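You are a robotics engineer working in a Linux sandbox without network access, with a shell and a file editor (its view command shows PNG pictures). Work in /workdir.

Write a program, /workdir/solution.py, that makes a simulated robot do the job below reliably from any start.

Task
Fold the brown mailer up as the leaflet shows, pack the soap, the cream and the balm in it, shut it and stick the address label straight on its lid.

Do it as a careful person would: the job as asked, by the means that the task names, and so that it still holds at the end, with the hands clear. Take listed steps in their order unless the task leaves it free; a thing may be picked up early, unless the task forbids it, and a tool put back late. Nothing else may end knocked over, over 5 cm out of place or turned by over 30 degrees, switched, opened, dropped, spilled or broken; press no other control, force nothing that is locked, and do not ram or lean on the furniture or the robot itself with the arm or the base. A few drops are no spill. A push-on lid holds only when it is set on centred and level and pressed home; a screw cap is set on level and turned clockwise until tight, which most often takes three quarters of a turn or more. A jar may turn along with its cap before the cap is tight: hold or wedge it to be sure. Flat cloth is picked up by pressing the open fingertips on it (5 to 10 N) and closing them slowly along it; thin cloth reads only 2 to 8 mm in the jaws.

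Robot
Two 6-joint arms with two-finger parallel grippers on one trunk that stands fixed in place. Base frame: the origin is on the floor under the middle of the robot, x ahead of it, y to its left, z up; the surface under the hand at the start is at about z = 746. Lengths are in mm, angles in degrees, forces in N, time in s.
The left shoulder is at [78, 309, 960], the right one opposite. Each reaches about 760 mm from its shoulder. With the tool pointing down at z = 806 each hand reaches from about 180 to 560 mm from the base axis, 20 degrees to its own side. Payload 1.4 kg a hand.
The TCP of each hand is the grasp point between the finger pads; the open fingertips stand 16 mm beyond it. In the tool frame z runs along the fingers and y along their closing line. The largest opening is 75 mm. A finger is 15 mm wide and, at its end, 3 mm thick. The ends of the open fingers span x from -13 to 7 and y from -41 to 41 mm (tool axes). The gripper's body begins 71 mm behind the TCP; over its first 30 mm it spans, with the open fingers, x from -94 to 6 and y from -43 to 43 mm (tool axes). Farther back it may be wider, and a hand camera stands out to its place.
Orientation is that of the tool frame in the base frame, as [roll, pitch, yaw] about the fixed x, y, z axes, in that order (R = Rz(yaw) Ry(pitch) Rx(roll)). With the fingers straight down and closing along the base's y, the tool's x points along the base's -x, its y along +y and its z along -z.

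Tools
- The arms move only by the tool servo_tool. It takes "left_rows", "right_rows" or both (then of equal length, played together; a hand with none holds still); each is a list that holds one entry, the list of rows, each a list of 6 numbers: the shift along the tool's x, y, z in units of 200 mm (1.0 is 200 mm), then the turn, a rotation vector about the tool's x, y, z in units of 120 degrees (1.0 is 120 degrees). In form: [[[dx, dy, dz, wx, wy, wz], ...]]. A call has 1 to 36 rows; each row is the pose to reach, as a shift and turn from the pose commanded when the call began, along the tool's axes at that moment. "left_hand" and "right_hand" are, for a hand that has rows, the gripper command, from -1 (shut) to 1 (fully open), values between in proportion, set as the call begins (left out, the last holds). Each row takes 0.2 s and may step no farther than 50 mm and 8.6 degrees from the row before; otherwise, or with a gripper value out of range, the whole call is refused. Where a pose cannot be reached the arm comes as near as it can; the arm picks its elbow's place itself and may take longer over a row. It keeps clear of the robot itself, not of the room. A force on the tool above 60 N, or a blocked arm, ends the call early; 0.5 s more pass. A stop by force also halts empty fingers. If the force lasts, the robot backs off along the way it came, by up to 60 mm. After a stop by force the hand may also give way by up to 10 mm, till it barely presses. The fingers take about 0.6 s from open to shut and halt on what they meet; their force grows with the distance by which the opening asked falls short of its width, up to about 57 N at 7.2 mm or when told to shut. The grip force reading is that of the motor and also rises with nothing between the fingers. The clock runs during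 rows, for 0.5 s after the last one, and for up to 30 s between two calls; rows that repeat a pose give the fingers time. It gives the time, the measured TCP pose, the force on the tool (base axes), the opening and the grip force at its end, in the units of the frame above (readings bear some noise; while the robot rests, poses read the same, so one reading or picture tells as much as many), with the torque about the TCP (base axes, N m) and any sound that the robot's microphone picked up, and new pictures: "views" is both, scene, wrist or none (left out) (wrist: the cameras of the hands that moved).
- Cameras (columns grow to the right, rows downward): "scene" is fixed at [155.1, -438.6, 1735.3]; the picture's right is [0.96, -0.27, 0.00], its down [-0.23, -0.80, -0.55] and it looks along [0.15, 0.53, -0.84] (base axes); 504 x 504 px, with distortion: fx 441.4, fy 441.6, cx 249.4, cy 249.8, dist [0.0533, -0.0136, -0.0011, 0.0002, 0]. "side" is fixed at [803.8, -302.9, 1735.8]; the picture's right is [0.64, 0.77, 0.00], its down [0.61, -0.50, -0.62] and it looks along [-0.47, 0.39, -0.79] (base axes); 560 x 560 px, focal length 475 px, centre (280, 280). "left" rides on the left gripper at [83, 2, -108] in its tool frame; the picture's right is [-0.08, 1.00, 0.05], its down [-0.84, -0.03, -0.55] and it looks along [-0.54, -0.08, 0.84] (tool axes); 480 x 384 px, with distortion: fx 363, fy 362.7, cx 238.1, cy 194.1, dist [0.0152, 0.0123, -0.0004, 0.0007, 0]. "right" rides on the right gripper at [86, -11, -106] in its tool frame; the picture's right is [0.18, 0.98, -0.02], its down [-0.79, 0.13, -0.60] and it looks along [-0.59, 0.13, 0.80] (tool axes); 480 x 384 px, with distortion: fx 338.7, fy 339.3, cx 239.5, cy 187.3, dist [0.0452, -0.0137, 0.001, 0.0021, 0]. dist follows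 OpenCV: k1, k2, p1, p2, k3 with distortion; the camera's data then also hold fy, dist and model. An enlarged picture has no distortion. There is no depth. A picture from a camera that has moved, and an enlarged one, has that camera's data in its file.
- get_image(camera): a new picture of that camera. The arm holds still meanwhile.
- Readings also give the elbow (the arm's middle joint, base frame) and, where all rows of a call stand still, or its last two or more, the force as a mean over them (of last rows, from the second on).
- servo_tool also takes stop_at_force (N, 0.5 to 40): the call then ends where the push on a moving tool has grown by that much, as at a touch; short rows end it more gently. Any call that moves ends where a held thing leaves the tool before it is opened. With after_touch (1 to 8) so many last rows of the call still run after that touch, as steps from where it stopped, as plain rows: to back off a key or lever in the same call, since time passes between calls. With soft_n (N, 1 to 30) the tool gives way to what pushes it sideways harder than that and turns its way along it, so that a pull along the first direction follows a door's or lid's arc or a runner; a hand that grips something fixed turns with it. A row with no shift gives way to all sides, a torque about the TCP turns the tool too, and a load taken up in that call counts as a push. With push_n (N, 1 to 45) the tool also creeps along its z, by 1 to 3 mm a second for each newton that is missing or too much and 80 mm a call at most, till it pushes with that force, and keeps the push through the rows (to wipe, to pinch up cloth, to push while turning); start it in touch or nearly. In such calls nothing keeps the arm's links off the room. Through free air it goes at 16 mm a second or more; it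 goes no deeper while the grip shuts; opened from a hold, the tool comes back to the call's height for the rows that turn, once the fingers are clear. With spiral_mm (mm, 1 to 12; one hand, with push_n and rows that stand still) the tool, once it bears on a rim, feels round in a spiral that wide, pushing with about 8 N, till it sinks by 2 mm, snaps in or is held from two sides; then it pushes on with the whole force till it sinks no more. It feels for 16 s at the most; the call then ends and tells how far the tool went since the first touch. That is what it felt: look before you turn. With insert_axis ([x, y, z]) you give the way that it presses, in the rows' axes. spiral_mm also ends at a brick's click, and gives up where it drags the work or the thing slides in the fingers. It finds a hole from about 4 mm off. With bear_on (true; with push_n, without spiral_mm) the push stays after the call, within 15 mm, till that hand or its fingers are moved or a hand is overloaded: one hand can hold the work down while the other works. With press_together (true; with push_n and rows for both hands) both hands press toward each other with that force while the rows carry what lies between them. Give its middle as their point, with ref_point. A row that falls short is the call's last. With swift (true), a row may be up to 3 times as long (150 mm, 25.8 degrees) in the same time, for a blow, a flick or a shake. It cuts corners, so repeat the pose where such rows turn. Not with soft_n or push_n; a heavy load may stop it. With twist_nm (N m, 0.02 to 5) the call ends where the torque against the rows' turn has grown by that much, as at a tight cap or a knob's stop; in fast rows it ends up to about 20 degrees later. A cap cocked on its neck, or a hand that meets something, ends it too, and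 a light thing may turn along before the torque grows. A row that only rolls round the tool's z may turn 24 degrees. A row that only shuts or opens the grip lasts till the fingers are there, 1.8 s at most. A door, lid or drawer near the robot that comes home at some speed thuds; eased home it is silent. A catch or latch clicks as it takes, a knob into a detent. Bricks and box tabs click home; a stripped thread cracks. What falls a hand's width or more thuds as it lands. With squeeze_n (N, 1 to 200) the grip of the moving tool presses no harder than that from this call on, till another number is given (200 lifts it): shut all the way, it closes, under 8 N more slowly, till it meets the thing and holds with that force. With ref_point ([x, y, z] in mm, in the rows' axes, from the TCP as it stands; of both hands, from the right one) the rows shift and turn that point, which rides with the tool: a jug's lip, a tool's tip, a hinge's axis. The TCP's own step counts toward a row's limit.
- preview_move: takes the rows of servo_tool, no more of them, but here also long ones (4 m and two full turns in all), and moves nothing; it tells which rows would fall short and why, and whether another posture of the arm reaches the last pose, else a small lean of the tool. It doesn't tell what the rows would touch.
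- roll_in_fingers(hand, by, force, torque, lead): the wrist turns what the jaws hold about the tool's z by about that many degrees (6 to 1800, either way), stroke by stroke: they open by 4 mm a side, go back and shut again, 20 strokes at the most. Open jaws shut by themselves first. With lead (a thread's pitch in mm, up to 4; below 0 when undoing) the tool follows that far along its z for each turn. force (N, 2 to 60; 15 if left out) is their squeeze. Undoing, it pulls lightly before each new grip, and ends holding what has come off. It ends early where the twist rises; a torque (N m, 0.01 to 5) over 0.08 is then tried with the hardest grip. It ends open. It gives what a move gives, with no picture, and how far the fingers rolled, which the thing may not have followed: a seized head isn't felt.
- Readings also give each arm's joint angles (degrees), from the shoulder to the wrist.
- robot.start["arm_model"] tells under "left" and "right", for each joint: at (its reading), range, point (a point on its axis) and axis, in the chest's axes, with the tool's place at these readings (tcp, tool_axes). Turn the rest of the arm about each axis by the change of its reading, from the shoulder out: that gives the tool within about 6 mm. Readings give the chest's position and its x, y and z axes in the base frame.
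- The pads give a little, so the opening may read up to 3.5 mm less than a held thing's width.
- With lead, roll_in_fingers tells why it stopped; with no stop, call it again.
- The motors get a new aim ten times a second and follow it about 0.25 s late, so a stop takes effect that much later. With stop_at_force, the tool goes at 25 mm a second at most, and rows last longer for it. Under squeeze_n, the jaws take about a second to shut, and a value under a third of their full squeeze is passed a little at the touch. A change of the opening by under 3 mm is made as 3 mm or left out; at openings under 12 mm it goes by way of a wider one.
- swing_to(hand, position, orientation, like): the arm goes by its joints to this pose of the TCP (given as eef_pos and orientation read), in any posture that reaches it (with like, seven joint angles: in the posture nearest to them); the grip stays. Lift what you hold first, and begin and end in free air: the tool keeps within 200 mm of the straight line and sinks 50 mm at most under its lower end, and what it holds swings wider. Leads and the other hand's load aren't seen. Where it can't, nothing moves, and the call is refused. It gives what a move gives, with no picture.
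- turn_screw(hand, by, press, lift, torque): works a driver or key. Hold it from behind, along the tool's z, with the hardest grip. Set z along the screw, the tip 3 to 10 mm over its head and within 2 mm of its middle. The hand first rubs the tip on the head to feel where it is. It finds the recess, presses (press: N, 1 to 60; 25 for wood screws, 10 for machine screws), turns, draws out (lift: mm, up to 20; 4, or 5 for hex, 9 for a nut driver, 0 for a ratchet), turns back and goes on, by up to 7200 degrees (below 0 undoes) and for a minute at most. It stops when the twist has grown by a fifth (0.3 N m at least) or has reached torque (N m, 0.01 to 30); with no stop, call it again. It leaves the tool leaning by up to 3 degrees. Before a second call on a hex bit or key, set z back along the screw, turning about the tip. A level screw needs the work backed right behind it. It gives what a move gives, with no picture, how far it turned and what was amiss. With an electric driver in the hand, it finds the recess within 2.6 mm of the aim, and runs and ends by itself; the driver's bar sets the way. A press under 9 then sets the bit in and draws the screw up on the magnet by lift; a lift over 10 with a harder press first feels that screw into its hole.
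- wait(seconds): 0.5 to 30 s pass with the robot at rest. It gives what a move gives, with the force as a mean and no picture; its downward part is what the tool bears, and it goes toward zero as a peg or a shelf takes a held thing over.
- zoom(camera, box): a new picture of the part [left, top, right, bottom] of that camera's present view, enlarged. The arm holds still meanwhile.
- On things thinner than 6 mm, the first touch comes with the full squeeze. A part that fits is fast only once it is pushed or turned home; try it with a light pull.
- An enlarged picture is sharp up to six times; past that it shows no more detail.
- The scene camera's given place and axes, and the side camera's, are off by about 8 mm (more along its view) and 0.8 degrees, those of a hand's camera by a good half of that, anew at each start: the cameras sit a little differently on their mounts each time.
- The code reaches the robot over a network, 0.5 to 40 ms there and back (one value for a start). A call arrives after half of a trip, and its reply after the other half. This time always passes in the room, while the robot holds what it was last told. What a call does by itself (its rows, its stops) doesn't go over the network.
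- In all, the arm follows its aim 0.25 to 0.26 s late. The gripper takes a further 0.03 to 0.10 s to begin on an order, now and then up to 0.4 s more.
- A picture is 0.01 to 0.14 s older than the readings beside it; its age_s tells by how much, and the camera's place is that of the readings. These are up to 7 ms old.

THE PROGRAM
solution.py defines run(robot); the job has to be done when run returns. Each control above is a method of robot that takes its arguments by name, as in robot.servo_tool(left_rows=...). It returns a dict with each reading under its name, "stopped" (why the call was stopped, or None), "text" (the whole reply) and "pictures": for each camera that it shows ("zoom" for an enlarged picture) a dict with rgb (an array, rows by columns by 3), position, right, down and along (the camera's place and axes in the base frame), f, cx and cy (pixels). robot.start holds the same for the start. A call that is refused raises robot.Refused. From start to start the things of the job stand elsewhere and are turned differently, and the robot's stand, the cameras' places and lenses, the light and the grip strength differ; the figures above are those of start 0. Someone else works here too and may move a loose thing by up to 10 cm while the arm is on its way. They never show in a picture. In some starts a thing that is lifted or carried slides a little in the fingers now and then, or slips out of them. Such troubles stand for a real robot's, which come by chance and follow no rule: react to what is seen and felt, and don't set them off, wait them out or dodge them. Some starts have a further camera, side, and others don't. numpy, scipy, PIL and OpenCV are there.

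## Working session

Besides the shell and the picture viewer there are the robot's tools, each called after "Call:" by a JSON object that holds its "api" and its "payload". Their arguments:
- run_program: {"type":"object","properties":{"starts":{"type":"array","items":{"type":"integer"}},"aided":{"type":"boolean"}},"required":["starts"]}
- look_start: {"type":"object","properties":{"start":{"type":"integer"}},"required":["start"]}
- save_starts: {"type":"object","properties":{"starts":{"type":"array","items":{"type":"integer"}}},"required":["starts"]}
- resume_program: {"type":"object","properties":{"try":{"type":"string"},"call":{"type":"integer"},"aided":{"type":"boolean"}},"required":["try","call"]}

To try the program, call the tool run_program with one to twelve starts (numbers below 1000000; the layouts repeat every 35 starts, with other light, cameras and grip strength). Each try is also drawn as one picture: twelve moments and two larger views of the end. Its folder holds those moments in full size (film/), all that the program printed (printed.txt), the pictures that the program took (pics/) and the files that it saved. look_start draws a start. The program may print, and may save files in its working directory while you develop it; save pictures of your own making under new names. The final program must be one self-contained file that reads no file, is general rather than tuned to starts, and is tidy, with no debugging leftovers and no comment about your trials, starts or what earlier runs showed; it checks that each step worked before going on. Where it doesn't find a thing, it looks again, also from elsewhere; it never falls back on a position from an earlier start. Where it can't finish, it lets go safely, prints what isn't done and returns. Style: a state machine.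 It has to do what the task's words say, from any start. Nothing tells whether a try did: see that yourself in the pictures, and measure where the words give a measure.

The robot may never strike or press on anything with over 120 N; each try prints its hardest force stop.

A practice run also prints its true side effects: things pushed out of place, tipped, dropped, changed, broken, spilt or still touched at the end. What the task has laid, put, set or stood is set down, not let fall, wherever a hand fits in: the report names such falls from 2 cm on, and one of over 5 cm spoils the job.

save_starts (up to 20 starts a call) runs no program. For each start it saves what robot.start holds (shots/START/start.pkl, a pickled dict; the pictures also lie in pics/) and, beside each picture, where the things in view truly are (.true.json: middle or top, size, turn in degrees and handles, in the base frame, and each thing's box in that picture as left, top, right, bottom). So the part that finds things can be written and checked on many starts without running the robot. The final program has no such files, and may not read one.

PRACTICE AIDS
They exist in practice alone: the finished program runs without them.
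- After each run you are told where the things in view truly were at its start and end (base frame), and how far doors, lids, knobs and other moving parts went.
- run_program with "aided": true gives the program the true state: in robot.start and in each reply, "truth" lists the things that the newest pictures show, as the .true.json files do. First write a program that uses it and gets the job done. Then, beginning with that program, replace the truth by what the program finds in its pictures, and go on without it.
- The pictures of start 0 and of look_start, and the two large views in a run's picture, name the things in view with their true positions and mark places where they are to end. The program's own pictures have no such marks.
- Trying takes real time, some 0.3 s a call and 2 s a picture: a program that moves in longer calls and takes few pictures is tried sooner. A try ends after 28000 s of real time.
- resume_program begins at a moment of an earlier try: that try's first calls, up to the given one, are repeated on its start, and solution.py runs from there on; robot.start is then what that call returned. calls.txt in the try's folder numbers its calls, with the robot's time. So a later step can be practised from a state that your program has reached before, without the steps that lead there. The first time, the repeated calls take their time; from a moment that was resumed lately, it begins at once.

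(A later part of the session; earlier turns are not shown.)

```bash
cd /workdir && python3 - <<'E'
import sys; sys.path.insert(0,'tools')
from ed import *
sub('h_walls','''        turned = turned_for_folding(*self.place[:2, 3])

        def grasp(lean, angle=0.0, share=0.0, opening=THICK):
            tipping = blend(self.place, turned, share) @ folded({"bottom": angle})["bottom"] @ inv(self.place)
            return tipping @ fork(self.flap_rim(hand, 28, 0, roll), 1, opening, 90, lean, depth=24)

        lean, swing = self.choose(
            hand, [(abs(b - 20) / 100 - a / 15, (b, a)) for b in range(0, 46, 5) for a in (55, 60, 65)],
            [(lambda b, a, k=k: grasp(b, k * a), {}, THICK) for k in (0, 0.5, 1)]
            + [(lambda b, a: grasp(b, 22, 1), {}, THICK)], False, ["left inner"])
''','''        turned = turned_for_folding(*self.place[:2, 3])

        def grasp(lean, angle=0.0, place=self.place, opening=THICK):
            tipping = place @ folded({"bottom": angle})["bottom"] @ inv(self.place)
            return tipping @ fork(self.flap_rim(hand, 28, 0, roll), 1, opening, 90, lean, depth=24)

        lean, swing, off = self.choose(
            hand, [(abs(b - 20) / 100 - a / 15 + x / 25, (b, a, x))
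                   for b in range(0, 46, 5) for a in (55, 60, 65) for x in (0, 10, 20)],
            [(lambda b, a, x, k=k: grasp(b, k * a), {}, THICK) for k in (0, 0.5, 1)]
            + [(lambda b, a, x: grasp(b, 22, shifted(turned, x * EX)), {}, THICK)], False, ["left inner"])
        turned = shifted(turned, off * EX)
''')
sub('h_walls','[grasp(lean, 22, k) for k in (0, 0.33, 0.67, 1)]','[grasp(lean, 22, blend(self.place, turned, k)) for k in (0, 0.33, 0.67, 1)]')
sub('f_moves','''        cost = 3 * strain ** 2 + across / 60 + 2 * (1 + poses[:, 2, 2])
''','''        lead = np.abs(arm.lead(arm.posture(poses)[0], -force * EZ)).max(1)
        cost = 3 * strain ** 2 + across / 60 + 2 * (1 + poses[:, 2, 2]) + (np.maximum(lead - 14, 0) / 7) ** 2
''')
sub('f_moves','''        outboard = abs(spots[0]) > WIDTH
''','''        arm, outboard = self.arms[hand], abs(spots[0]) > WIDTH
''')
sub('f_moves','centres, radii, _ = body_spheres(self.arms[hand], poses, opening)\n        across','centres, radii, _ = body_spheres(arm, poses, opening)\n        across')
sub('f_moves','note("hold", hand, lean_of(inv(self.place) @ pose), strain[cost.argmin()])','note("hold", hand, u, spots[cost.argmin() // len(turns)], force, lean_of(inv(self.place) @ pose), strain[cost.argmin()], "lead", lead[cost.argmin()], "across", across[cost.argmin()])')
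sub('b_fit','''        tries = self.expected[i] + np.arange(-160, 161, 2.0)
        tries = tries[(np.abs(tries - self.expected[i]) <= 3 * self.doubts[i]) & (tries > -60) & (tries < (125 if i else 45))]
''','''        low, high = -60, 125 if i else 45
        middle = np.clip(self.expected[i], low + 1, high - 1)
        tries = middle + np.arange(-160, 161, 2.0)
        tries = tries[(np.abs(tries - middle) <= 3 * self.doubts[i]) & (tries > low) & (tries < high)]
''')
E
tools/mm 3 34 0 20 31 12 25 28; for n in 3 34 0 20 31 12 25 28; do echo == $n; grep -E "\] hold|choose left \([0-9]+, [0-9]+, [0-9]+\)" /tmp/mm_$n.txt | head -7 | cut -c1-150; done
```

```text
 wing right : q[ 21 33 101 12 34 -50] margin 32 plate 226 table 91 mate 116 lid 1 boxes [37, 92, 142, 30, 21, 485]
3 [ 26.4 380. 95. ] -> rub 
 wing right : q[ 18 32 102 17 32 -56] margin 30 plate 227 table 91 mate 114 lid 1 boxes [37, 119, 160, 30, 19, 404]
34 [ 20. 405. 90.] -> rub 
0 [ 15. 400. 70.] -> rub 
20 [ 13.2 385. 55. ] -> rub 
31 [ 0.9 385. -35. ] -> rub 
12 [ 1.7 430. -75. ] -> rub 
 wing right : q[ 17 31 102 19 32 -57] margin 30 plate 227 table 91 mate 113 lid 1 boxes [37, 123, 135, 24, 19, 430]
25 [ 17.7 385. 80. ] -> rub 
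 wing right : q[ 20 32 101 13 34 -51] margin 32 plate 227 table 91 mate 116 lid 1 boxes [37, 116, 231, 35, 24, 418]
28 [ 29.8 435. 95. ] -> rub 
== 3
[24 47s] choose left (10, 65, 0) [0.5 0.  0.  0.2]
[24 47s] hold right -2 -45 24 -90/22/162 0.00 lead 8.71 across -41.17
[38 72s] hold right -88 -45 18 -98/44/-108 0.00 lead 9.11 across -23.16
[49 90s] hold right -88 -45 14 -90/22/162 0.00 lead 5.08 across -41.17
[57 106s] hold right 12 25 26 -131/44/-72 0.07 lead 17.69 across 69.61
[69 127s] hold right 0 -188 40 -180/0/140 0.55 lead 13.84 across -113.01
[202 391s] choose left (180, 20, 0) [0.]
== 34
[24 46s] choose left (5, 65, 0) [0.2 0.  0.  0.5]
[24 46s] hold right -2 -45 24 -90/22/162 0.00 lead 8.78 across -41.17
[38 72s] hold right -88 -45 18 -98/44/-108 0.00 lead 8.73 across -23.16
[49 90s] hold right -88 -45 14 -90/22/162 0.00 lead 5.07 across -41.17
[58 108s] hold right 12 25 26 -131/44/-72 0.08 lead 17.65 across 69.61
[70 128s] hold right 0 -188 40 -80/20/100 0.37 lead 16.04 across -135.07
[203 383s] choose left (0, 20, 0) [0.]
== 0
[24 47s] choose left (5, 65, 0) [0.  0.  0.  0.4]
[24 47s] hold right -2 -45 24 -90/22/162 0.00 lead 8.82 across -41.17
[38 74s] hold right -88 -45 18 -98/44/-108 0.00 lead 8.52 across -23.16
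[49 92s] hold right -88 -45 14 -90/22/162 0.00 lead 5.07 across -41.17
[58 111s] hold right 12 25 26 -131/44/-72 0.06 lead 17.71 across 69.61
[70 131s] hold right 0 -188 40 -80/30/100 0.28 lead 19.20 across -162.33
[203 388s] choose left (0, 20, 0) [0.]
== 20
[28 56s] choose left (10, 65, 0) [0.1 0.  0.  0. ]
[28 56s] hold right -2 -45 24 -90/22/162 0.00 lead 8.84 across -41.17
[42 81s] hold right -88 -45 18 -98/44/-108 0.00 lead 8.51 across -23.16
[53 99s] hold right -88 -45 14 -90/22/162 0.00 lead 5.09 across -41.17
[61 116s] hold right 12 25 26 -131/44/-72 0.03 lead 17.77 across 69.61
[73 137s] hold right 0 -188 40 -70/20/110 0.25 lead 14.78 across -136.54
[206 391s] choose left (0, 20, 0) [0.]
== 31
[23 45s] choose left (15, 65, 0) [0.  0.  0.1 0. ]
[23 45s] hold right -2 -45 24 -90/22/162 0.00 lead 8.89 across -41.17
[37 70s] hold right -88 -45 18 -98/44/-108 0.02 lead 6.52 across -23.16
[48 88s] hold right -88 -45 14 -90/22/162 0.11 lead 5.14 across -41.17
[56 105s] hold right 12 25 26 -148/33/-72 0.04 lead 13.31 across 98.66
[68 126s] hold right 0 -188 40 -30/20/150 0.15 lead 18.85 across -148.80
[201 376s] choose left (180, 20, 0) [0.]
== 12
[25 45s] choose left (10, 65, 0) [0.2 0.  0.  0. ]
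[25 45s] hold right -2 -45 24 -90/22/162 0.00 lead 8.71 across -41.17
[39 70s] hold right -88 -45 18 -98/44/-90 0.00 lead 5.75 across -21.94
[50 87s] hold right -88 -45 14 -90/22/162 0.00 lead 5.06 across -41.17
[58 105s] hold right 12 25 26 -131/44/-72 0.00 lead 17.80 across 69.61
[70 125s] hold right 0 -188 40 -180/0/140 0.61 lead 10.76 across -113.01
[201 380s] choose left (180, 20, 0) [0.]
== 25
[24 48s] choose left (10, 65, 0) [0.4 0.  0.  0.1]
[24 48s] hold right -2 -45 24 -90/22/162 0.00 lead 8.78 across -41.17
[38 74s] hold right -88 -45 18 -98/44/-108 0.00 lead 8.86 across -23.16
[49 91s] hold right -88 -45 14 -90/22/162 0.00 lead 5.07 across -41.17
[57 108s] hold right 12 25 26 -131/44/-72 0.08 lead 17.67 across 69.61
[69 129s] hold right 0 -188 40 -80/20/100 0.37 lead 15.99 across -135.07
[202 387s] choose left (0, 20, 0) [0.]
== 28
[25 45s] choose left (0, 65, 0) [0.  0.  0.1 0. ]
[25 45s] hold right -2 -45 24 -90/22/162 0.00 lead 8.82 across -41.17
[39 71s] hold right -88 -45 18 -115/44/-126 0.00 lead 10.17 across -25.33
[50 89s] hold right -88 -45 14 -90/22/162 0.00 lead 5.06 across -41.17
[59 106s] hold right 12 25 26 -131/44/-72 0.10 lead 17.61 across 69.61
[71 126s] hold right 0 -188 40 -180/0/130 0.77 lead 14.23 across -102.65
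[204 379s] choose left (0, 20, 0) [0.]
```

```bash
cd /workdir && tools/nn 093_start213 'CHECKPOINT.*prop' 14 200; python3 tools/q.py 2>&1 | head -3; cat tools/q.py | head -20; cat tools/calls.py | head -30
```

```text
145 == prop box[440, 94, 769] yaw24 tilt21
151 !! {'stopped': 'stopped in row 6 (right hand): the arm was blocked; the commanded pose is now the measured one'}
152 FAILURE a move of the right hand ended early ['state_prop', 'raise_back', 'hold', 'press', 'play']
162 == prop Louter=0 box[466, 227, 757] yaw34 tilt8 front=26
166 lost 0.16
170 sought [445.4 231.7] 33.11
174 look [24.5 124.1 10.2] 84%/3 bottom -0(99) front 31(80) back 9(99) Ltop 66(0) Linner -54(8) Rtop 58(2) Rinner 74(3) RfrontE 118(5) WRONG front 31/18 WRONG Ltop 66/13 WRONG RfrontE 118/0 WRONG Linn
181 look [4.6 20.1 -2.9] 91%/3 bottom 20(99) front -0(76) Rtop -14(9) Rinner 15(24) WRONG RfrontE 121/0 WRONG Rtop -14/0 WRONG Rinner 15/0 WRONG Linner -53/6 WRONG Ltop 66/13 3s
181 no room at 3 1.82 1.82
181 FAILURE the left hand has no room for its move ['state_prop', 'raise_back', 'plan']
190 == prop box[470, 246, 758] yaw30 tilt9
194 look [1.6 0.7 -0.2] 59%/3 UNSOUND bottom 1(99) front 27(8) Louter 9(50) Ltop 49(14) Router 108(4) Rtop -23(3) Rwing 64(15) WRONG RfrontE 117/0 WRONG front 27/17 WRONG Linner -52/6 WRONG Router 108
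201 look [-7.5 3.4 0.] 89%/3 UNSOUND bottom 21(99) front -0(62) Louter 2(59) Ltop 59(7) Router 3(44) Rtop -15(50) RfrontE 123(11) Rwing 1(12) WRONG RfrontE 123/0 WRONG Rtop -15/0 WRONG Rinner 17/0 WRO
201 no room at 3 1.82 1.82
Traceback (most recent call last):
  File "/workdir/tools/q.py", line 3, in <module>
    L=pickle.load(open(f'/workdir/runs/{sys.argv[1]}/log.pkl','rb'))
import pickle,sys,numpy as np
np.set_printoptions(precision=1,suppress=True,linewidth=200)
L=pickle.load(open(f'/workdir/runs/{sys.argv[1]}/log.pkl','rb'))
for e in L:
    if int(sys.argv[2])<=e['n']<=int(sys.argv[3]) and e['tool']!='zoom':
        print(e['n'],e['tool'][:5],*[f"{h[0]} {e['q'][h][0]} w{e['q'][h][2]}" for h in sys.argv[4:]], e['place'][:2,3])
"""calls.py RUN first last hand: tip, goal, opening, force per call"""
import sys; sys.path.insert(0,'/workdir/tools')
from data import *
L=load(sys.argv[1]); a,b=int(sys.argv[2]),int(sys.argv[3]); P=[e for e in L if e['n']>=a][0]['place']
for e in L:
    DEV['truth']=e['reply'].get('truth'); t=tr()
    if a<=e['n']<=b and 'left_eef_pos' in e['reply']:
        print(e['n'],e['tool'][:5],*['%s at %s goal %s w %.1f g %.0f F %s %s'%(h[0],apply(inv(P)@e['pose'][h],TIP).round().astype(int),apply(inv(P)@e['goal'][h],TIP).round().astype(int),e['q'][h][2],e['reply'][h+'_grip_force'],np.round(e['reply'][h+'_contact_force']).astype(int),lean_of(inv(P)@e['pose'][h])) for h in sys.argv[4:]],t[5:],e['reply'].get('heard',''),(e['reply']['stopped'] or '')[:70])
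```

```bash
cd /workdir && python3 tools/calls.py 093_start213 146 156 right | cut -c1-220; python3 - <<'E'
import sys; sys.path.insert(0,'/workdir/tools')
from data import *
np.set_printoptions(precision=1,suppress=True,linewidth=200)
import glob,re
for d in sorted(glob.glob('/workdir/runs/09[3]_*'))+sorted(glob.glob('/workdir/runs/089_*')):
    run=d.split('/')[-1]
    try: L=load(run)
    except Exception as e: continue
    ns=[int(re.match(r'\[(\d+)',l)[1]) for l in open(d+'/notes.txt') if 'CHECKPOINT' in l and 'prop' in l]
    if not ns: continue
    job=job_of(run,1); arm=job.arms['right']
    for e in L:
        if ns[0]<e['n']<ns[0]+9 and e['tool']=='servo_tool' and e['reply']['right_contact_force'][2]>16:
            DEV['truth']=e['reply'].get('truth')
            q=e['q']['right'][0]
            print(run[-3:],e['n'],q,arm.lead(q,-26*EZ),np.round(e['reply']['right_contact_force']),lean_of(inv(e['place'])@e['pose']['right']),(apply(e['pose']['right'],TIP)-apply(e['goal']['right'],TIP)),(e['reply']['stopped'] or '')[:50])
            break
E
```

```text
146 servo r at [-90 -52   1] goal [-89 -53   4] w 0.0 g 45 F [ 2  0 13] -89/23/162 box[439, 93, 772] yaw24 tilt24 front=24  
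147 servo r at [-89 -51   6] goal [-89 -53   4] w 0.0 g 44 F [-5 -3  0] -89/23/162 Louter=1 Router=1 box[440, 93, 772] yaw23 tilt23  
148 servo r at [-87 -53  19] goal [-89 -53  18] w 0.0 g 45 F [ 4  3 -2] -90/22/161 box[442, 92, 774] yaw23 tilt18 front=26  
149 servo r at [14 25 31] goal [12 25 25] w 0.0 g 45 F [-2 -1  3] -132/45/-72 Llid wing=3 back=3 box[443, 93, 769] yaw22 tilt21  
150 servo r at [15 25  8] goal [12 25  6] w 0.0 g 44 F [-2 -3 14] -132/45/-72 Llid wing=13 back=31 box[449, 94, 756] yaw21 tilt7  
151 servo r at [28 30 17] goal [12 25  6] w 0.0 g 44 F [-2 -3  3] -134/50/-70 Llid wing=2 back=19 box[445, 90, 759] yaw22 tilt4  stopped in row 6 (right hand): the arm was blocked; the commanded pose
152 swing r at [29 30 18] goal [28 31 17] w 0.0 g 44 F [0 1 0] -134/50/-69 box[445, 90, 758] yaw22 tilt5  
155 servo r at [31 31 21] goal [28 31 17] w 0.0 g 45 F [1 0 0] -135/51/-69 box[467, 83, 760] yaw26 tilt11  
156 servo r at [31 31 21] goal [28 31 17] w 0.0 g 45 F [0 1 0] -135/51/-69 back=11 box[466, 227, 754] yaw34 tilt5  
208 127 [ 43.6  46.9 112.3 -22.2  77.6 -72.9] [ 0.   9.6  6.3 17.9 -0.2  3.6] [ 2.  1. 22.] -132/45/-71 [  1.4  -3.1 -13.1] 
210 136 [ 47.2  48.  108.  -17.   73.5 -76. ] [ 0.   9.8  6.4 17.3  0.9  3.5] [ 1.  0. 21.] -134/44/-72 [  2.5  -7.2 -14.6] 
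211 133 [ 44.6  36.9 126.6 -23.7  81.  -72.7] [ 0.   8.5  5.7 16.8 -1.1  3.5] [-0. -0. 22.] -134/44/-72 [  3.2  -8.4 -12.3] 
212 136 [ 38.1  35.8 136.4 -35.5  79.7 -70. ] [ 0.   7.9  5.3 17.9 -0.6  3.6] [ 2.  1. 20.] -133/43/-72 [ -1.8  -8.7 -11.9] 
214 138 [ 40.9  42.  117.3 -20.   77.3 -75.6] [ 0.   9.2  6.1 17.3 -0.1  3.5] [ 2.  1. 21.] -134/44/-72 [  2.9  -5.8 -11.8] 
215 145 [ 42.5  39.8 123.9 -28.7  77.7 -74.2] [ 0.   9.   6.1 18.8 -0.2  3.8] [ 3.  1. 19.] -132/44/-72 [ -4.7  -1.1 -13.5] 
216 142 [ 40.3  42.5 120.9 -24.9  78.6 -71.5] [ 0.   8.9  5.8 17.3 -0.4  3.5] [-0. -1. 20.] -133/44/-72 [  1.2  -5.3 -10.3] 
217 135 [ 45.8  39.8 126.1 -35.1  77.1 -76. ] [ 0.   9.1  6.2 20.3 -0.1  4.2] [ 3.  4. 20.] -130/44/-72 [ -5.6   1.6 -11.8] 
218 133 [ 38.5  35.7 137.8 -39.3  80.8 -70.4] [ 0.   8.   5.3 18.8 -0.9  3.8] [ 3.  2. 19.] -132/44/-72 [ -0.9  -4.8 -10.5] 
219 133 [ 33.7  32.9 143.1 -37.8  78.4 -72.9] [ 0.   7.3  4.9 17.5 -0.4  3.5] [ 3.  1. 20.] -132/43/-72 [ -4.7  -4.8 -10.6] 
196 153 [ 42.3  33.7 138.6 -38.8  82.4 -68.4] [ 0.   8.   5.4 18.9 -1.2  3.8] [ 2.  1. 19.] -133/44/-72 [ 0.4 -5.9 -7.8] 
197 132 [ 47.7  48.6 103.6 -14.1  74.7 -77.1] [ 0.  10.2  6.7 17.8  0.5  3.6] [ 1.  0. 21.] -132/44/-72 [  0.2  -3.8 -14. ] 
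198 133 [ 43.9  45.4 111.5 -22.6  74.9 -74.7] [ 0.   9.9  6.7 19.1  0.5  3.8] [ 1.  1. 22.] -132/44/-72 [ -1.8  -2.4 -15.2] 
200 146 [ 50.4  43.7 111.8 -16.6  76.8 -73.9] [ 0.   9.6  6.4 17.3  0.   3.5] [-3. -3. 23.] -133/43/-72 [  1.   -7.4 -14.5] 
201 138 [ 50.2  43.9 116.  -24.5  77.7 -74.8] [ 0.   9.5  6.4 18.6 -0.2  3.8] [ 1.  2. 21.] -132/44/-72 [ -4.2  -2.6 -14.1] 
202 126 [ 41.9  36.  133.7 -33.9  79.5 -76. ] [ 0.   8.3  5.6 18.6 -0.7  3.8] [ 1.  0. 20.] -132/43/-72 [ -4.6  -6.4 -12.8] 
204 126 [ 39.1  35.1 134.6 -35.4  79.3 -67.3] [ 0.   8.2  5.6 18.6 -0.4  3.6] [ 1.  0. 19.] -133/44/-72 [-0.6 -6.6 -9.6] 
207 129 [ 38.9  41.3 120.9 -24.5  82.2 -71.6] [ 0.   9.   6.  17.5 -1.3  3.6] [ 1.  1. 20.] -133/44/-72 [  0.2  -5.  -11.1] 
```

```bash
cd /workdir && python3 - <<'E'
import sys; sys.path.insert(0,'tools')
from ed import *
sub('f_moves','''        lead = np.abs(arm.lead(arm.posture(poses)[0], -force * EZ)).max(1)
        cost = 3 * strain ** 2 + across / 60 + 2 * (1 + poses[:, 2, 2]) + (np.maximum(lead - 14, 0) / 7) ** 2
''','''        cost = 3 * strain ** 2 + across / 60 + 2 * (1 + poses[:, 2, 2])
        lead = np.abs(arm.lead(arm.posture(poses)[0], -force * EZ)).max(1)
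        if not opening:
            # A single fingertip skids away under a wrist that gives too much.
            cost += (np.maximum(lead - 12, 0) / 4) ** 2
''')
sub('h_walls','self.hold("right", 12, [25], 26,','self.hold("right", 12, [8], 25,')
E
tools/mm 3 34 20 31 12 28; for n in 3 34 20 31 12 28; do echo == $n; grep -E "\] hold right (12|0|-15)" /tmp/mm_$n.txt | head -7 | cut -c1-150; done; sed -n 1,80p src/e_survey.py
```

```text
 wing right : q[ 21 33 101 12 34 -50] margin 32 plate 226 table 91 mate 116 lid 1 boxes [37, 92, 142, 30, 21, 485]
3 [ 26.4 380. 95. ] -> rub 
 wing right : q[ 18 32 102 17 32 -56] margin 30 plate 227 table 91 mate 114 lid 1 boxes [37, 119, 160, 30, 19, 404]
34 [ 20. 405. 90.] -> rub 
20 [ 13.2 385. 55. ] -> rub 
31 [ 0.9 385. -35. ] -> rub 
12 [ 1.7 430. -75. ] -> rub 
 wing right : q[ 20 32 101 13 34 -51] margin 32 plate 227 table 91 mate 116 lid 1 boxes [37, 116, 231, 35, 24, 418]
28 [ 29.8 435. 95. ] -> rub 
== 3
[57 106s] hold right 12 8 25 -169/33/-72 0.00 lead 12.34 across 108.48
[69 127s] hold right 0 -188 40 -180/0/140 0.55 lead 13.84 across -113.01
== 34
[58 108s] hold right 12 8 25 -169/33/-72 0.00 lead 12.43 across 107.99
[70 128s] hold right 0 -188 40 -90/30/90 0.28 lead 20.58 across -162.25
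== 20
[61 116s] hold right 12 8 25 -148/33/-72 0.26 lead 13.69 across 81.66
[73 137s] hold right 0 -188 40 -100/30/80 0.28 lead 21.16 across -162.33
== 31
[56 105s] hold right 12 8 25 -148/33/-72 0.09 lead 13.01 across 81.66
[68 126s] hold right 0 -188 40 -30/20/150 0.15 lead 18.85 across -148.80
== 12
[58 105s] hold right 12 8 25 -148/33/-72 0.19 lead 13.38 across 81.66
[70 125s] hold right 0 -188 40 -180/0/140 0.61 lead 10.76 across -113.01
== 28
[59 106s] hold right 12 8 25 -169/33/-72 0.00 lead 12.58 across 107.14
[71 126s] hold right 0 -188 40 -180/0/130 0.77 lead 14.23 across -102.65
from d_plan import *  # DEV


# ---------------------------------------------------------------- the bench

def other(hand):
    return HANDS[1 - HANDS.index(hand)]


class Bench:
    """What is known of the table, and the moves that any step may use."""

    def __init__(self, robot):
        self.rig = Rig(robot)
        self.arms = self.rig.arms
        self.place = self.seen_place = None
        self.angles, self.seen_angles = dict.fromkeys(PANELS, 0.0), dict.fromkeys(PANELS, 0.0)
        self.walls, self.shaken, self.trusted = [], False, []
        self.obstacles = {}
        self.holds, self.grasp = {}, None
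        self.goods, self.packed, self.burdens, self.label = {}, [], {}, None

    def boxes(self):
        """Place and half sizes of all that the hands keep clear of, the robot's own plate included."""
        left, right = (apply(arm.foot(arm.errors), arm.chain.points[0]) for arm in self.arms.values())
        x, y, z = (left + right) / 2
        turn = math.degrees(math.atan2(right[0] - left[0], left[1] - right[1]))
        return [(placed(x, y, turn, z - 74), vec(112, 424, 30)), *self.obstacles.values()]

    def room(self, hand, poses, opening=0.0):
        """Per pose, the room (mm) to the table, each thing on it, the other arm and the joints' ends.

        The fingertips' room to the mailer is also given by itself, as they may stand astride a wall.
        """
        arm, mate = self.arms[hand], self.arms[other(hand)]
        centres, radii, margin = body_spheres(arm, poses, opening, True)
        theirs, their_radii, _ = body_spheres(mate, mate.pose, mate.opening)
        free = [centres[..., 2]] + [box_distance(centres, place, half) for place, half in self.boxes()]
        if self.place is not None:
            card = card_distance(centres, self.place, self.angles)
            free += [card, card + 100 * (radii > 4)]
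        return np.stack([(f - radii).min(-1) for f in free]
                        + [6 * margin, sphere_gap(centres, radii, theirs, their_radii) - 10,
                           plate_gap(arm, arm.posture(poses)[0], opening)], -1)

    def route(self, hand, target, opening):
        """Row poses through free air to the target; it goes over or round what is in the way."""
        arm = self.arms[hand]
        start = arm.goal
        ends = np.minimum(12.0, self.room(hand, [start, target], opening) - 1.5)

        def spare(poses):
            away = np.array([np.linalg.norm(poses[:, :3, 3] - p[:3, 3], axis=1) for p in (start, target)])
            need = np.minimum(12.0, np.min(ends[:, None] + 0.1 * np.maximum(away - 60, 0)[..., None], 0))
            return (self.room(hand, poses, opening) - need).min(-1)

        for height, back in ((0, 0), (50, 0), (100, 0), (0, 70), (160, 0), (130, 70), (220, 0), (200, 100), (280, 0)):
            exits = [backed(p, back) for p in (start, target)]
            over = [shifted(p, EZ * max(0, height - apply(p, TIP)[2])) for p in exits]
            stops = [start, *(self.within_reach(hand, p) for p in (exits[0], *over, exits[1])), target]
            path = [p for a, b in zip(stops, stops[1:]) if np.abs(gap(a, b)).max() > 0.05
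                    for p in self.rig.sweep(hand, a, b)] or [target]
            fine = np.array([blend(a, b, s) for a, b in zip([start] + path, path) for s in (0.25, 0.5, 0.75, 1)])
            if spare(fine).min() >= 0:
                return path
        corners = search_way(*arm.posture([start, target])[0], lambda q: spare(arm.poses(q)) >= 0)
        note("search", hand, corners is not None and len(corners), ends.min(1), ends.argmin(1))  # TRACE
        if corners is None:
            raise Failure(f"there is no free way for the {hand} hand")
        path = [start]
        for a, b in zip(corners, corners[1:]):
            leg = arm.poses(joint_line(a, b))
            for pose, after in zip(leg, leg[1:]):
                if steps_between(path[-1], after, 40, 7) > 1:
                    path.append(pose)
            path += [leg[-1]] * 2
        return path[1:-2] + [target]

    def within_reach(self, hand, pose):
        arm = self.arms[hand]
```

```bash
cd /workdir && sed -n 80,193p src/e_survey.py; grep -n "mate\|sphere_gap" tools/mock.py src/z_dev.py | head
```

```text
        arm = self.arms[hand]
        for _ in range(6):
            q = arm.posture(pose)[0]
            if q[2] > 0:
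                break
            pose = shifted(pose, 25 * unit((apply(arm.stand, arm.chain.points[0]) - pose[:3, 3]) * vec(1, 1, 0)))
        if arm.chain.margin(q) > 3:
            return pose
        return arm.true_pose(np.clip(q, arm.chain.low + 3, arm.chain.high - 3), 0.0)

    def go(self, hand, target, grip=None, then=(), speed=60):
        """Travel to the target, then on along straight lines through the poses in then."""
        arm = self.arms[hand]
        target = arm.relaxed(target, 2)
        path = self.route(hand, target, max(arm.opening, grip or 0))
        if grip is not None and grip < arm.opening - 6 and self.room(hand, arm.goal, 0).min() < 12:
            # The fingers may still be astride something: they shut once they are away from it.
            self.rig.play({hand: path})
            path = [target] * 2
        if then:
            path += [target] + through(target, then, speed)
        self.rig.play({hand: path}, None if grip is None else {hand: grip})

    def peer(self, hand, pose):
        """The hand camera's picture from this pose, once the arm has come to rest."""
        self.go(hand, pose, 0, [pose])
        return self.rig.picture(hand)

    def rest_pose(self, hand):
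        return self.arms[hand].true_pose(vec(-35, -8, 112, 68, 90, 0), 0.0)

    def park(self, hand):
        self.go(hand, self.rest_pose(hand), 0)

    def make_way(self, hand):
        """The other hand draws back, unless it holds the mailer."""
        mate = other(hand)
        if mate not in self.holds and steps_between(self.arms[mate].goal, self.rest_pose(mate), 20, 10) > 1:
            self.park(mate)

    def find_blank(self):
        """Place the flat blank by the fixed cameras, and those cameras by the blank."""
        found = {}
        for camera in self.rig.fixed:
            view = self.rig.picture(camera)
            ahead = placed(400, 0, 0)
            place, _ = search_blank(view, inv(ahead) @ view.pose, (200, 300), np.arange(-180, 180, 3), 5)
            place = ahead @ place
            view = self.rig.close_up(camera, apply(place, cut_edges({})[0] * 1.08))
            place = place @ search_blank(view, inv(place) @ view.pose, (24, 24), np.arange(-4, 4.1), 2)[0]
            seen, _, good, share = fit_camera(view, inv(place) @ view.pose, {}, [25, 25, 15, 1, 1, 2],
                                              [6, 4, 3, 2, 1.5, 1.2])
            note("blank", camera, good, share, place[:2, 3])  # TRACE
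            if good > 130 and share > 0.35:
                found[camera] = (good, place, seen)
        if not found:
            return False
        self.place = self.seen_place = max(found.values(), key=lambda f: f[0])[1]
        for camera, (_, _, seen) in found.items():
            self.rig.fixed[camera].pose = self.place @ seen
        self.trusted = list(found)
        return True

    def recentre(self, hand):
        """Shift the work frame, which a distant camera has placed only roughly, onto the base as this arm finds it."""
        arm = self.arms[hand]
        shift = -arm.errors[16:19] * vec(1, 1, 0)
        arm.errors[16:19] += shift
        self.place = self.seen_place = shifted(self.place, shift)
        self.obstacles = {name: Block(shifted(b.place, shift), b.half) for name, b in self.obstacles.items()}
        for camera in self.trusted:
            self.rig.fixed[camera].pose = shifted(self.rig.fixed[camera].pose, shift)

    def sight_blank(self, hand, view, wide):
        """Measure the hand camera's pose against the flat blank and keep it for the arm's calibration."""
        arm = self.arms[hand]
        pose = inv(self.place) @ view.pose
        if wide:
            pose = inv(search_blank(view, pose, (70, 70), np.arange(-10.5, 10.6, 1.5), 3)[0]) @ pose
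        seen, info, good, share = fit_camera(view, pose, {}, [30, 30, 30, 5, 5, 5], [8, 6, 4, 3, 2, 1.5, 1.2])
        note("sight", hand, good, share, gap(inv(self.place) @ arm.pose, seen @ inv(arm.eye())))  # TRACE
        if good < 60 or share < 0.62:
            return not wide and self.sight_blank(hand, view, True)
        spread = 3 * np.linalg.inv(info + 1e-6 * np.eye(6)) + np.diag([0.3] * 3 + [0.05] * 3) ** 2
        arm.sights.append((arm.q, arm.slack, self.place, seen, np.linalg.cholesky(np.linalg.inv(spread)).T))
        return True

    def calibrate(self, hand):
        """Look at the blank from many sides, to learn where this hand truly is."""
        arm, s = self.arms[hand], SIGN[hand]
        views, arm.sights = [], []
        for x, y, z, heading, tilt, spin in (
                (-20, 90, 190, 0, 0, 180), (0, 110, 140, 90, 20, 120), (30, 130, 100, 90, 10, 75),
                (60, 120, 80, 80, 40, 170), (-30, 150, 80, 90, 50, 215), (-20, 60, 90, 100, 40, 270),
                (-50, 0, 110, 180, 35, 260), (20, -40, 120, 0, 0, 225), (-60, -70, 100, 270, 15, 170),
                (-60, 40, 90, 190, 40, 90), (110, 60, 110, 180, 25, 100), (60, 40, 100, 20, 20, 165),
                (-80, 80, 75, 0, 15, 190)):
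            tip = self.place[:3, 3] + vec(x, s * y, z)
            options = [tip_pose(tip, leaning(s * heading, tilt * k, s * (180 + (spin - 180) * k)))
                       for k in (1, 0.85, 0.7, 0.5, 0.3)] + [tip_pose(tip, leaning(s * 150, 25, s * 170))]
            usable = np.flatnonzero(self.room(hand, options).min(-1) > 20)
            if not len(usable):
                continue
            views.append(self.peer(hand, options[usable[0]]))
            if len(views) in (3, 8):
                arm.trace_fingers(views)
            if self.sight_blank(hand, views[-1], len(arm.sights) < 5):
                misfit = arm.calibrate()
        if len(arm.sights) < 6 or np.median(misfit) > 4:
            raise Failure(f"the {hand} hand's camera does not make out the blank")
        card = apply(self.place, plan_grid((-100, -80), (220, 80), 10, THICK))
        pixels = [(view, view.project(card, view.pose)) for view in views]
        arm.tint = np.median(np.vstack([sample(v.layers, px)[sample(v.free, px) > 0.99] for v, px in pixels]), 0)
        note("calibrated", hand, misfit, arm.errors)  # TRACE
tools/mock.py:52:g['Estimate'].fit=lambda s:(setattr(s,'sound',True),s)[1]; g['Estimate'].share=g['Estimate'].merit=lambda s:0.9
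src/z_dev.py:142:    return 'q%s margin %.0f plate %.0f table %.0f mate %.0f %s %.0f boxes %s' % (q.round().astype(int), m, plate_gap(arm, q, opening), (c[big, 2] - r[big]).min(), sphere_gap(c, r, tc, tr_), n, card[n], box)
```

```bash
cd /workdir && python3 - <<'E'
import sys; sys.path.insert(0,'tools')
from ed import *
sub('h_walls','''        self.go("left", outside, 0, [under, shifted(poses[0], -6 * EZ), poses[0]])
        self.hold("right", 12, [8], 25, [{"bottom": 0, "front": 27, "back": a} for a in (90, 100)])
''','''        way_in = [outside, under, shifted(poses[0], -6 * EZ), poses[0]]
        self.go("left", outside, 0, way_in[1:])
        try:
            self.hold("right", 12, [8], 25, [{"bottom": 0, "front": 27, "back": a} for a in (90, 100)])
        except Failure:
            self.rig.line("left", way_in[::-1], 60)
            raise
        note("mate gap", self.room("left", poses)[:, -2] + 10)  # TRACE
''')
sub('n_job','except (Failure, self.rig.robot.Refused) as trouble:','except self.troubles as trouble:',0)
sub('n_job','''        self.nearest, self.flaws = 0.0, []
''','''        self.nearest, self.flaws = 0.0, []
        # A fit that breaks down on a poor picture counts as a failed step.
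        self.troubles = Failure, robot.Refused, ValueError, LookupError, cv2.error
''')
E
tools/mm 3 34 20 31 12 28 | grep -v "wing right"; grep "mate gap" /tmp/mm_{3,34,20,31,12,28}.txt; grep -n "def failed" -A10 src/z_dev.py; tools/sm 093
```

```text
 : Traceback (most recent call last): | main(robot) | DEV['patience']=5; job=revive(Job,robot); job.run() | if enter(self): return # TRACE | if DEV.get('state') != job.state or job.shaken: c
3 -> 
 : Traceback (most recent call last): | main(robot) | DEV['patience']=5; job=revive(Job,robot); job.run() | if enter(self): return # TRACE | if DEV.get('state') != job.state or job.shaken: c
34 -> 
 : Traceback (most recent call last): | main(robot) | DEV['patience']=5; job=revive(Job,robot); job.run() | if enter(self): return # TRACE | if DEV.get('state') != job.state or job.shaken: c
20 -> 
 : Traceback (most recent call last): | main(robot) | DEV['patience']=5; job=revive(Job,robot); job.run() | if enter(self): return # TRACE | if DEV.get('state') != job.state or job.shaken: c
31 -> 
 : Traceback (most recent call last): | main(robot) | DEV['patience']=5; job=revive(Job,robot); job.run() | if enter(self): return # TRACE | if DEV.get('state') != job.state or job.shaken: c
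12 -> 
 : Traceback (most recent call last): | main(robot) | DEV['patience']=5; job=revive(Job,robot); job.run() | if enter(self): return # TRACE | if DEV.get('state') != job.state or job.shaken: c
28 -> 
153:def failed(job, trouble):
154-    note('FAILURE', trouble, [f.name for f in traceback.extract_tb(trouble.__traceback__)[1:]]); DEV['fails'] = DEV.get('fails', 0) + 1
155-    if job.place is not None: shots(job, apply(job.place, (30, 0, 40)), 200)
156-    return DEV['fails'] > DEV.get('patience', 0)
208 | wing right x4 | lid x4 | label off [ 5.8 -0.7 0.5 0. 0. 0.1 | END rub
209 | align x2 | 113 tip: !the left hand has no room for its move <tip_up> | 123 tip: !the left hand has no room for its move <tip_up> | 133 tip: !the left hand has no room for its move <tip_up> | 143 tip: !the left hand has no room for its move <tip_up> | 153 tip: !the left hand has no room for its move <tip_up> | 163 tip: !the left hand has no room for its move <tip_up> | END tip
210 | 355 pick balm {'heard': 'crack'} | 371 pick soap: !the soap has been moved <> | lid x4 | 561 stick: !a move of the left hand ended early <stick_label,park,go> | stick x2 | label off [-0.8 0.6 2.1 0. 0. -0.1 | END rub
211 | front x2 | wing left x3 | wing right x4 | lid x4 | 579 lost 0.28 | label off [ 0.1 -2.2 0.4 0. 0. 0.6 | END rub
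212 | lid x4 | label off [1.8 1.5 1.1 0. 0. 0.1 | END rub
213 | align x2 | 152 prop: !a move of the right hand ended early <raise_back,hold,press> | 166 lost 0.16 | 181 prop: !the left hand has no room for its move <raise_back> | 201 prop: !the left hand has no room for its move <raise_back> | 221 lost 0.27 | st = mark_heights(poses)[:, MARK_PANEL == i].min(1) | return (poses[..., MARK_PANEL, 2, :] * MARKS[..., 0]).sum(-1) | IndexError: too many indices for array: array is 1-dimensional, but 3 were indexed | END prop
214 | lid x4 | label off [ 7.3 -1.6 1.1 0. 0. 0.7 | END rub
215 | 88 lost 0.12 | align x2 | 347 stow soap: !the soap has slipped out of the fingers <stow> | lid x6 | 556 lost 0.47 | label off [0.8 0.5 1.5 0. 0. 0.8 | END rub
216 | align x2 | lid x4 | label off [ 3.8 0.6 2.8 0. 0. -0.4 | END rub
217 | 165 front: !the left hand has no room for its move <set_front> | front x2 | wing left x3 | wing right x4 | lid x7 | 610 lost 0.18 | label off [-2.3 -1.5 1.2 0. 0. 0.6 | END rub
218 | lid x5 | label off [4. 1. 1.7 0. 0. 0.5 | END rub
219 | lid x5 | label off [4. 2.1 1.2 0. 0. 0.3 | END rub
```

```bash
cd /workdir && python3 - <<'E'
import sys; sys.path.insert(0,'tools')
from ed import *
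sub('n_job','''        # A fit that breaks down on a poor picture counts as a failed step.
        self.troubles = Failure, robot.Refused, ValueError, LookupError, cv2.error
''','''
    @property
    def troubles(self):
        """What ends a step as failed; that includes a fit that breaks down on a poor picture."""
        return Failure, self.rig.robot.Refused, ValueError, LookupError, cv2.error
''')
E
tools/mm 3 34 20 31 12 28 | grep -v "wing right"; grep "mate gap" /tmp/mm_{3,34,20,31,12,28}.txt; cat src/m_label.py
```

```text
3 [ 26.4 380. 95. ] -> rub 
34 [ 20. 405. 90.] -> rub 
20 [ 13.2 385. 55. ] -> rub 
31 [ 0.9 385. -35. ] -> rub 
12 [ 1.7 430. -75. ] -> rub 
28 [ 29.8 435. 95. ] -> rub 
/tmp/mm_3.txt:[62 117s] mate gap [135.7 136.8 117.2  92.6  63.6]
/tmp/mm_34.txt:[63 119s] mate gap [135.9 136.8 118.   92.6  63.6]
/tmp/mm_20.txt:[66 127s] mate gap [137.4 137.4 120.7  94.   66.8]
/tmp/mm_31.txt:[61 116s] mate gap [137.4 137.4 120.8  93.9  66.8]
/tmp/mm_12.txt:[63 115s] mate gap [137.4 137.4 120.2  93.2  66.4]
/tmp/mm_28.txt:[64 116s] mate gap [136.3 136.8 117.2  92.6  63.6]
from k_lid import *  # DEV


# ---------------------------------------------------------------- the label

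DROOP = 14.0


def label_opening(tilt):
    """The opening at which one fingertip passes well under the label and the other well over it."""
    return max(28.0, 20.6 / math.sin(math.radians(tilt)))


class Labeller(Closer):

    def at_feeder(self, way, lean, tilt, opening, out, up):
        """Tool pose with the lower fingertip so far beyond and above the label's free end."""
        return fork(self.label.place @ placed(-self.label.half[0], 0, 90), way, opening, tilt, lean, out, up)

    def at_lid(self, way, lean, tilt, out, up, opening=0.0, place=None):
        """Tool pose with the lower fingertip so far before and above the place of the label's far end."""
        place = self.place if place is None else place
        return fork(place @ placed(self.label.half[0], 0, 90, HEIGHT + 2), way, opening, tilt, lean, out, up)

    def plan_label(self):
        """A grip that is within reach at the feeder and over the lid, and the turn of the box that it takes."""
        grips = [(w, b) for w in (1, -1) for b in range(-50, 51, 10)]
        tilts, turns = np.arange(25, 71, 5), (0, 15, 30, 45)

        def best_tilt(*stages):
            strain = np.max([[self.strain("right", [at(*g, t) for g in grips], self.angles, label_opening(t), PANELS, False)
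                              for t in tilts] for at in stages], 0).T
            cost = strain ** 2 + 5 * (strain > 0.9) + 50 * (strain > 1.3) + np.abs(tilts - 60) / 40 + np.maximum(40 - tilts, 0) / 2.5
            return cost.min(1), tilts[cost.argmin(1)]

        take, take_tilts = best_tilt(*(lambda *g, k=k: self.at_feeder(*g, label_opening(g[2]), *k) for k in ((12, -8), (-45, 90))))
        lays = [best_tilt(*(lambda *g, k=k: self.at_lid(*g, *k, 0, self.place @ placed(0, 0, turn))
                            for k in ((75, 90), (97, 18), (124, 20)))) for turn in turns]
        cost = np.array([take + lay + 2.5 * (turn > 0) + turn / 100 for (lay, _), turn in zip(lays, turns)])
        i, j = np.unravel_index(cost.argmin(), cost.shape)
        note("label plan", grips[j], take_tilts[j], lays[i][1][j], turns[i], cost.min())  # TRACE
        if cost.min() > 50:
            raise Failure("the label is out of the right hand's reach")
        return grips[j], take_tilts[j], lays[i][1][j], turns[i]

    def take_label(self, grip, tilt, lay_tilt):
        """Lift the free end on the lower finger, pinch it and peel the label off."""
        hand, opening = "right", label_opening(tilt)
        low = abs(grip[1]) / 25 - opening * math.sin(math.radians(tilt)) / 2
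        # The free end does not give way to a push from above, so the fingertips go down clear of it.
        above, *under = (self.at_feeder(*grip, tilt, opening, *k) for k in ((13, 22), (13, low), (12, low), (-8, low), (-9, 3)))
        self.go(hand, above, opening, under, 40)
        self.rig.grip(hand, 0, 4)
        st(self, "label pinched", hand)  # TRACE
        del self.obstacles["label"]
        tip = vec(-9, 3) + polar(opening / 2, 180 - tilt)
        peeled = [self.at_feeder(*grip, tilt, 0, *(tip + k)) for k in ((-29, 71), (-35, 110))]
        length = 2 * self.label.half[0] + tip[0] + 0.2 * tip[1]
        self.burdens[hand] = Burden([peeled[-1], self.at_feeder(*grip, tilt, 0, *tip)], (grip, lay_tilt, length))
        self.rig.line(hand, peeled, 40)

    def slip_of_label(self, sheet):
        """The move of the right hand, in its own axes, that brings the label it holds to the place sheet."""
        pose, normal = self.arms["right"].pose, sheet[:3, 2]
        spots = [(corners(Block(sheet, LABEL)), normal + way, 280) for way in (0.5 * EY + EZ, EY + 2 * EZ)]
        for view in self.views("left", spots):
            label = fit_label(view, self.arms["left"].tint, sheet)
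            off = label and inv(sheet) @ label.place
            note("held label", label and (off[:3, 3], heading_of(off)))  # TRACE
            if label and np.linalg.norm(off[:3, 3]) < 50:
                slip = placed(*off[:2, 3], heading_of(off))
                slipped = steps_between(np.eye(4), slip, 7, 3) > 1
                return inv(pose) @ sheet @ inv(sheet @ slip) @ pose if slipped else np.eye(4)
        if self.arms["right"].opening < 0.05:
            del self.burdens["right"]
            raise Failure("the label is neither seen nor felt in the fingers")
        return np.eye(4)

    def on_top(self, u, v):
        return self.behind("lid", (LID_AT + DEPTH - u, v), {})

    def stick_label(self):
        """Set the far end on the lid's back edge and lower the rest; the left hand pins it while the right one lets go."""
        arm = self.arms["right"]
        grip, tilt, length = self.burdens["right"].grip
        slope = 90 - tilt + DROOP * math.cos(math.radians(100 - tilt))
        touch = polar(length, slope) + (1, 0)
        above = self.at_lid(*grip, tilt, *(touch + (0, 40)))
        sheet = self.place @ frame(rot(EY, slope), (LABEL[0], 0, HEIGHT + 42)) @ frame(p=-LABEL * EX)
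        self.park("left")
        arm.load = [(*p, 14) for p in apply(inv(above) @ sheet, [(u, v, 0) for u in (-52, 0, 52) for v in (-32, 0, 32)])]
        self.go("right", above)
        arm.load = []
        st(self, "over lid", "right"); note(lab())  # TRACE
        slip = self.slip_of_label(sheet)

        def at(out, up, opening=0.0):
            return self.at_lid(*grip, tilt, out, up, opening) @ slip

        self.park("left")
        self.rig.line("right", [at(*(touch + (0, up))) for up in (40, 8, -6)], 25)
        st(self, "touched", "right"); note(lab())  # TRACE
        self.rig.line("right", [at(length - 9, 34), at(length - 3, 18)], 30)
        st(self, "laid", "right"); note(lab())  # TRACE
        del self.burdens["right"]
        pin, = self.plan("left", [self.on_top(44, 14)], lambda t: 2 * t[:, 2, 2] + t[:, 0, 0] / 2)
        self.go("left", shifted(pin, 20 * EZ), 0, [pin], 40)
        self.rig.press("left", -7 * EZ)
        self.rig.play({"right": [at(length - 3, 17, opening) for opening in (8, 20, 20)]}, {"right": 20})
        self.rig.line("right", [at(length + out, 14, 20) for out in (10, 28)], 25)
        st(self, "released", "right"); note(lab())  # TRACE
        self.lift_off("left")
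        for hand in HANDS:
            self.park(hand)

    def rub_label(self):
        """Press the label on with both left fingertips, from one end to the other."""
        opening = 46
        self.park("right")
        turns = np.array([leaning(h, t, s) for h in range(0, 181, 30) for t in range(0, 36, 7) for s in (0, 160, 180, 200)])
        poses = self.plan("left", [self.on_top(u, 0) for u in np.linspace(48, -48, 8)], opening=opening, turns=turns)
        self.go("left", shifted(poses[0], 25 * EZ), opening)
        for pose in poses:
            self.shove("left", [shifted(self.arms["left"].goal, 5 * EZ), shifted(pose, 7 * EZ)] + [pose] * 3,
                       [-k * EZ for k in (0, 0, 0, 5, 9)], 50)
        self.lift_off("left")
        self.park("left")

    def label_on_lid(self):
        """How far the label lies from the lid's middle, or None if it does not show there."""
        top = self.place @ frame(p=(0, 0, HEIGHT + 2))
        for view in self.views("right", self.around(Block(top, LABEL), 260)):
            label = fit_label(view, self.arms["right"].tint, top)
            if label:
                off = gap(top, label.place)
                note("label seen", off, lab())  # TRACE
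                if np.hypot(*off[:2]) < WIDTH:
                    return np.r_[off[:5], wrap(off[5], 180)]
        return None
```

```bash
cd /workdir && python3 tools/calls.py 093_start210 553 561 left | cut -c1-250; python3 tools/q.py 093_start210 557 560 left right; tools/nn 093_start210 'over lid' 6 200; echo; for s in 211 215 217; do echo == $s; grep -B9 "\] lost" runs/093_start$s/notes.txt | tail -10 | cut -c1-210 | sed 's/  */ /g'; done
```

```text
553 servo l at [42 12 66] goal [42 14 66] w 0.0 g 43 F [2 0 1] -179/11/-144   
554 servo l at [41 13 65] goal [42 14 66] w 0.0 g 42 F [ 1 -1  7] -178/11/-144   
555 servo l at [41 13 65] goal [42 14 66] w 0.0 g 43 F [ 0 -1  7] -178/11/-144   
556 servo l at [41 13 65] goal [42 14 66] w 0.0 g 43 F [1 0 8] -178/11/-144   
557 servo l at [42 12 66] goal [42 14 66] w 0.0 g 43 F [-2  2  3] -180/11/-144   
558 servo l at [41 13 90] goal [42 14 91] w 0.0 g 43 F [ 0  1 -1] -178/11/-144   
559 servo l at [-19 104 188] goal [-165  412  212] w 0.0 g 43 F [ 4 -2  2] -173/10/-144   
560 swing l at [-19 105 187] goal [-18 105 188] w 0.0 g 43 F [0 0 0] -172/10/-144   
561 servo l at [-19 105 187] goal [-165  412  212] w 0.0 g 43 F [0 0 0] -172/10/-144   
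557 servo l [34.6 45.1 75.4 48.1 97.4 66.4] w0.0 r [ 67.8  53.7  78.7  55.  144.8  -6.6] w20.3 [408.5  12.1]
558 servo l [34.4 43.9 71.9 53.3 97.3 66.3] w0.0 r [ 67.8  53.7  78.7  55.  144.8  -6.6] w20.3 [408.5  12.1]
559 servo l [27.2 19.3 87.4 63.4 96.4 59.6] w0.0 r [ 67.8  53.7  78.6  55.  144.8  -6.6] w20.3 [408.5  12.1]
560 swing l [27.2 19.3 87.6 63.2 96.5 59.7] w0.0 r [ 67.8  53.7  78.7  55.  144.8  -6.6] w20.3 [408.5  12.1]
547 over lid r at [-11.3 1. 172.1] err [0.2 1. -0.2] F [-2.1 -6.9 -0.5] w 0.3 
547 [421.0, 10.0, 889.0] -91.0 47 [849.0, 928.0]
549 held label (array([-1.5, 1.7, -1.8]), -0.8800744769696038)
551 touched r at [-12. 1.5 126.4] err [-0.4 1.5 0.1] F [-0.3 0.8 -0.5] w 0.3 
551 [422.0, 10.0, 845.0] -91.0 43 [808.0, 883.0]
552 laid r at [-35.1 0.9 84.1] err [0.3 0.9 1.1] F [0.7 -1.3 0.9] w 0.3 

== 211
[551 1076s] [409.0, 20.0, 856.0] -94.0 38 [823.0, 889.0]
[552 1078s] laid r at [-42.5 -8.8 84.4] err [ 3. -5. -3.4] F [-0.1 -0.9 0. ] w 0.20 TRUE box[396, 21, 761] yaw-5 tilt0
[552 1078s] [399.0, 19.0, 838.0] -95.0 6 [826.0, 849.0]
[552 1078s] plan left ['-180/0/-162'] [0.3]
[556 1086s] released r at [-69.6 -6.8 87.4] err [ 1.8 -3. -5. ] F [-0.8 -0.4 0.4] w 20.10 TRUE 
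[556 1086s] [396.0, 19.0, 825.0] -95.0 2 [824.0, 826.0]
[562 1098s] label seen [-0.6 -3.1 1.6 0. 0. 0.5] [396.0, 19.0, 825.0] -95.0 2 [823.0, 827.0]
[562 1098s] == CHECKPOINT rub TRUE 
[563 1101s] plan left ['180/14/180', '180/14/180', '180/14/180', '180/14/180', '180/14/180', '180/7/180', '-180/0/180', '-0/14/180'] [0.3 0.3 0.3 0.3 0.3 0.3 0.4 0.5]
[579 1127s] lost 0.28
== 215
[529 1047s] [433.0, 6.0, 844.0] -90.0 42 [807.0, 881.0]
[530 1050s] laid r at [-43.4 -2. 79. ] err [-2.4 -2. -4. ] F [ 0.6 -3.3 2.1] w 0.30 TRUE box[414, 4, 748] yaw-1 tilt0
[530 1050s] [419.0, 4.0, 823.0] -90.0 2 [811.0, 835.0]
[530 1050s] plan left ['180/11/-144'] [0.3]
[534 1060s] released r at [-68.6 -2. 83.7] err [-2.3 -2. -3.5] F [ 1.5 -1.5 -1.6] w 20.10 TRUE 
[534 1060s] [415.0, 4.0, 812.0] -90.0 1 [810.0, 813.0]
[540 1073s] label seen [-1.2 0.7 1.5 0. 0. 0.7] [415.0, 4.0, 811.0] -90.0 2 [809.0, 813.0]
[540 1073s] == CHECKPOINT rub TRUE 
[541 1076s] plan left ['180/14/180', '180/14/180', '180/14/180', '180/14/180', '180/14/180', '180/14/180', '180/14/180', '150/7/160'] [0.3 0.3 0.3 0.3 0.3 0.3 0.3 0.6]
[556 1102s] lost 0.47
== 217
[582 1084s] [448.0, 20.0, 838.0] -58.0 36 [806.0, 870.0]
[583 1086s] laid r at [-49.3 -2.3 85.3] err [-3.3 -0.5 -3.6] F [ 0.5 -0.5 2.2] w 0.10 TRUE box[436, 14, 744] yaw32 tilt0
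[583 1086s] [438.0, 13.0, 820.0] -58.0 3 [808.0, 831.0]
[583 1086s] plan left ['-180/11/144'] [0.3]
[587 1094s] released r at [-76.4 -2.6 89.7] err [-4.4 -0.9 -3.9] F [ 0.8 -0.2 -1.7] w 20.10 TRUE 
[587 1094s] [435.0, 12.0, 809.0] -58.0 5 [807.0, 811.0]
[593 1106s] label seen [-2.2 -4. 1. 0. 0. 0.1] [435.0, 12.0, 807.0] -58.0 2 [805.0, 809.0]
[593 1106s] == CHECKPOINT rub TRUE 
[594 1109s] plan left ['180/28/180', '180/28/180', '180/28/180', '180/28/180', '180/28/180', '180/28/180', '180/28/180', '180/28/180'] [0.3 0.3 0.3 0.3 0.3 0.3 0.3 0.5]
[610 1135s] lost 0.18
```

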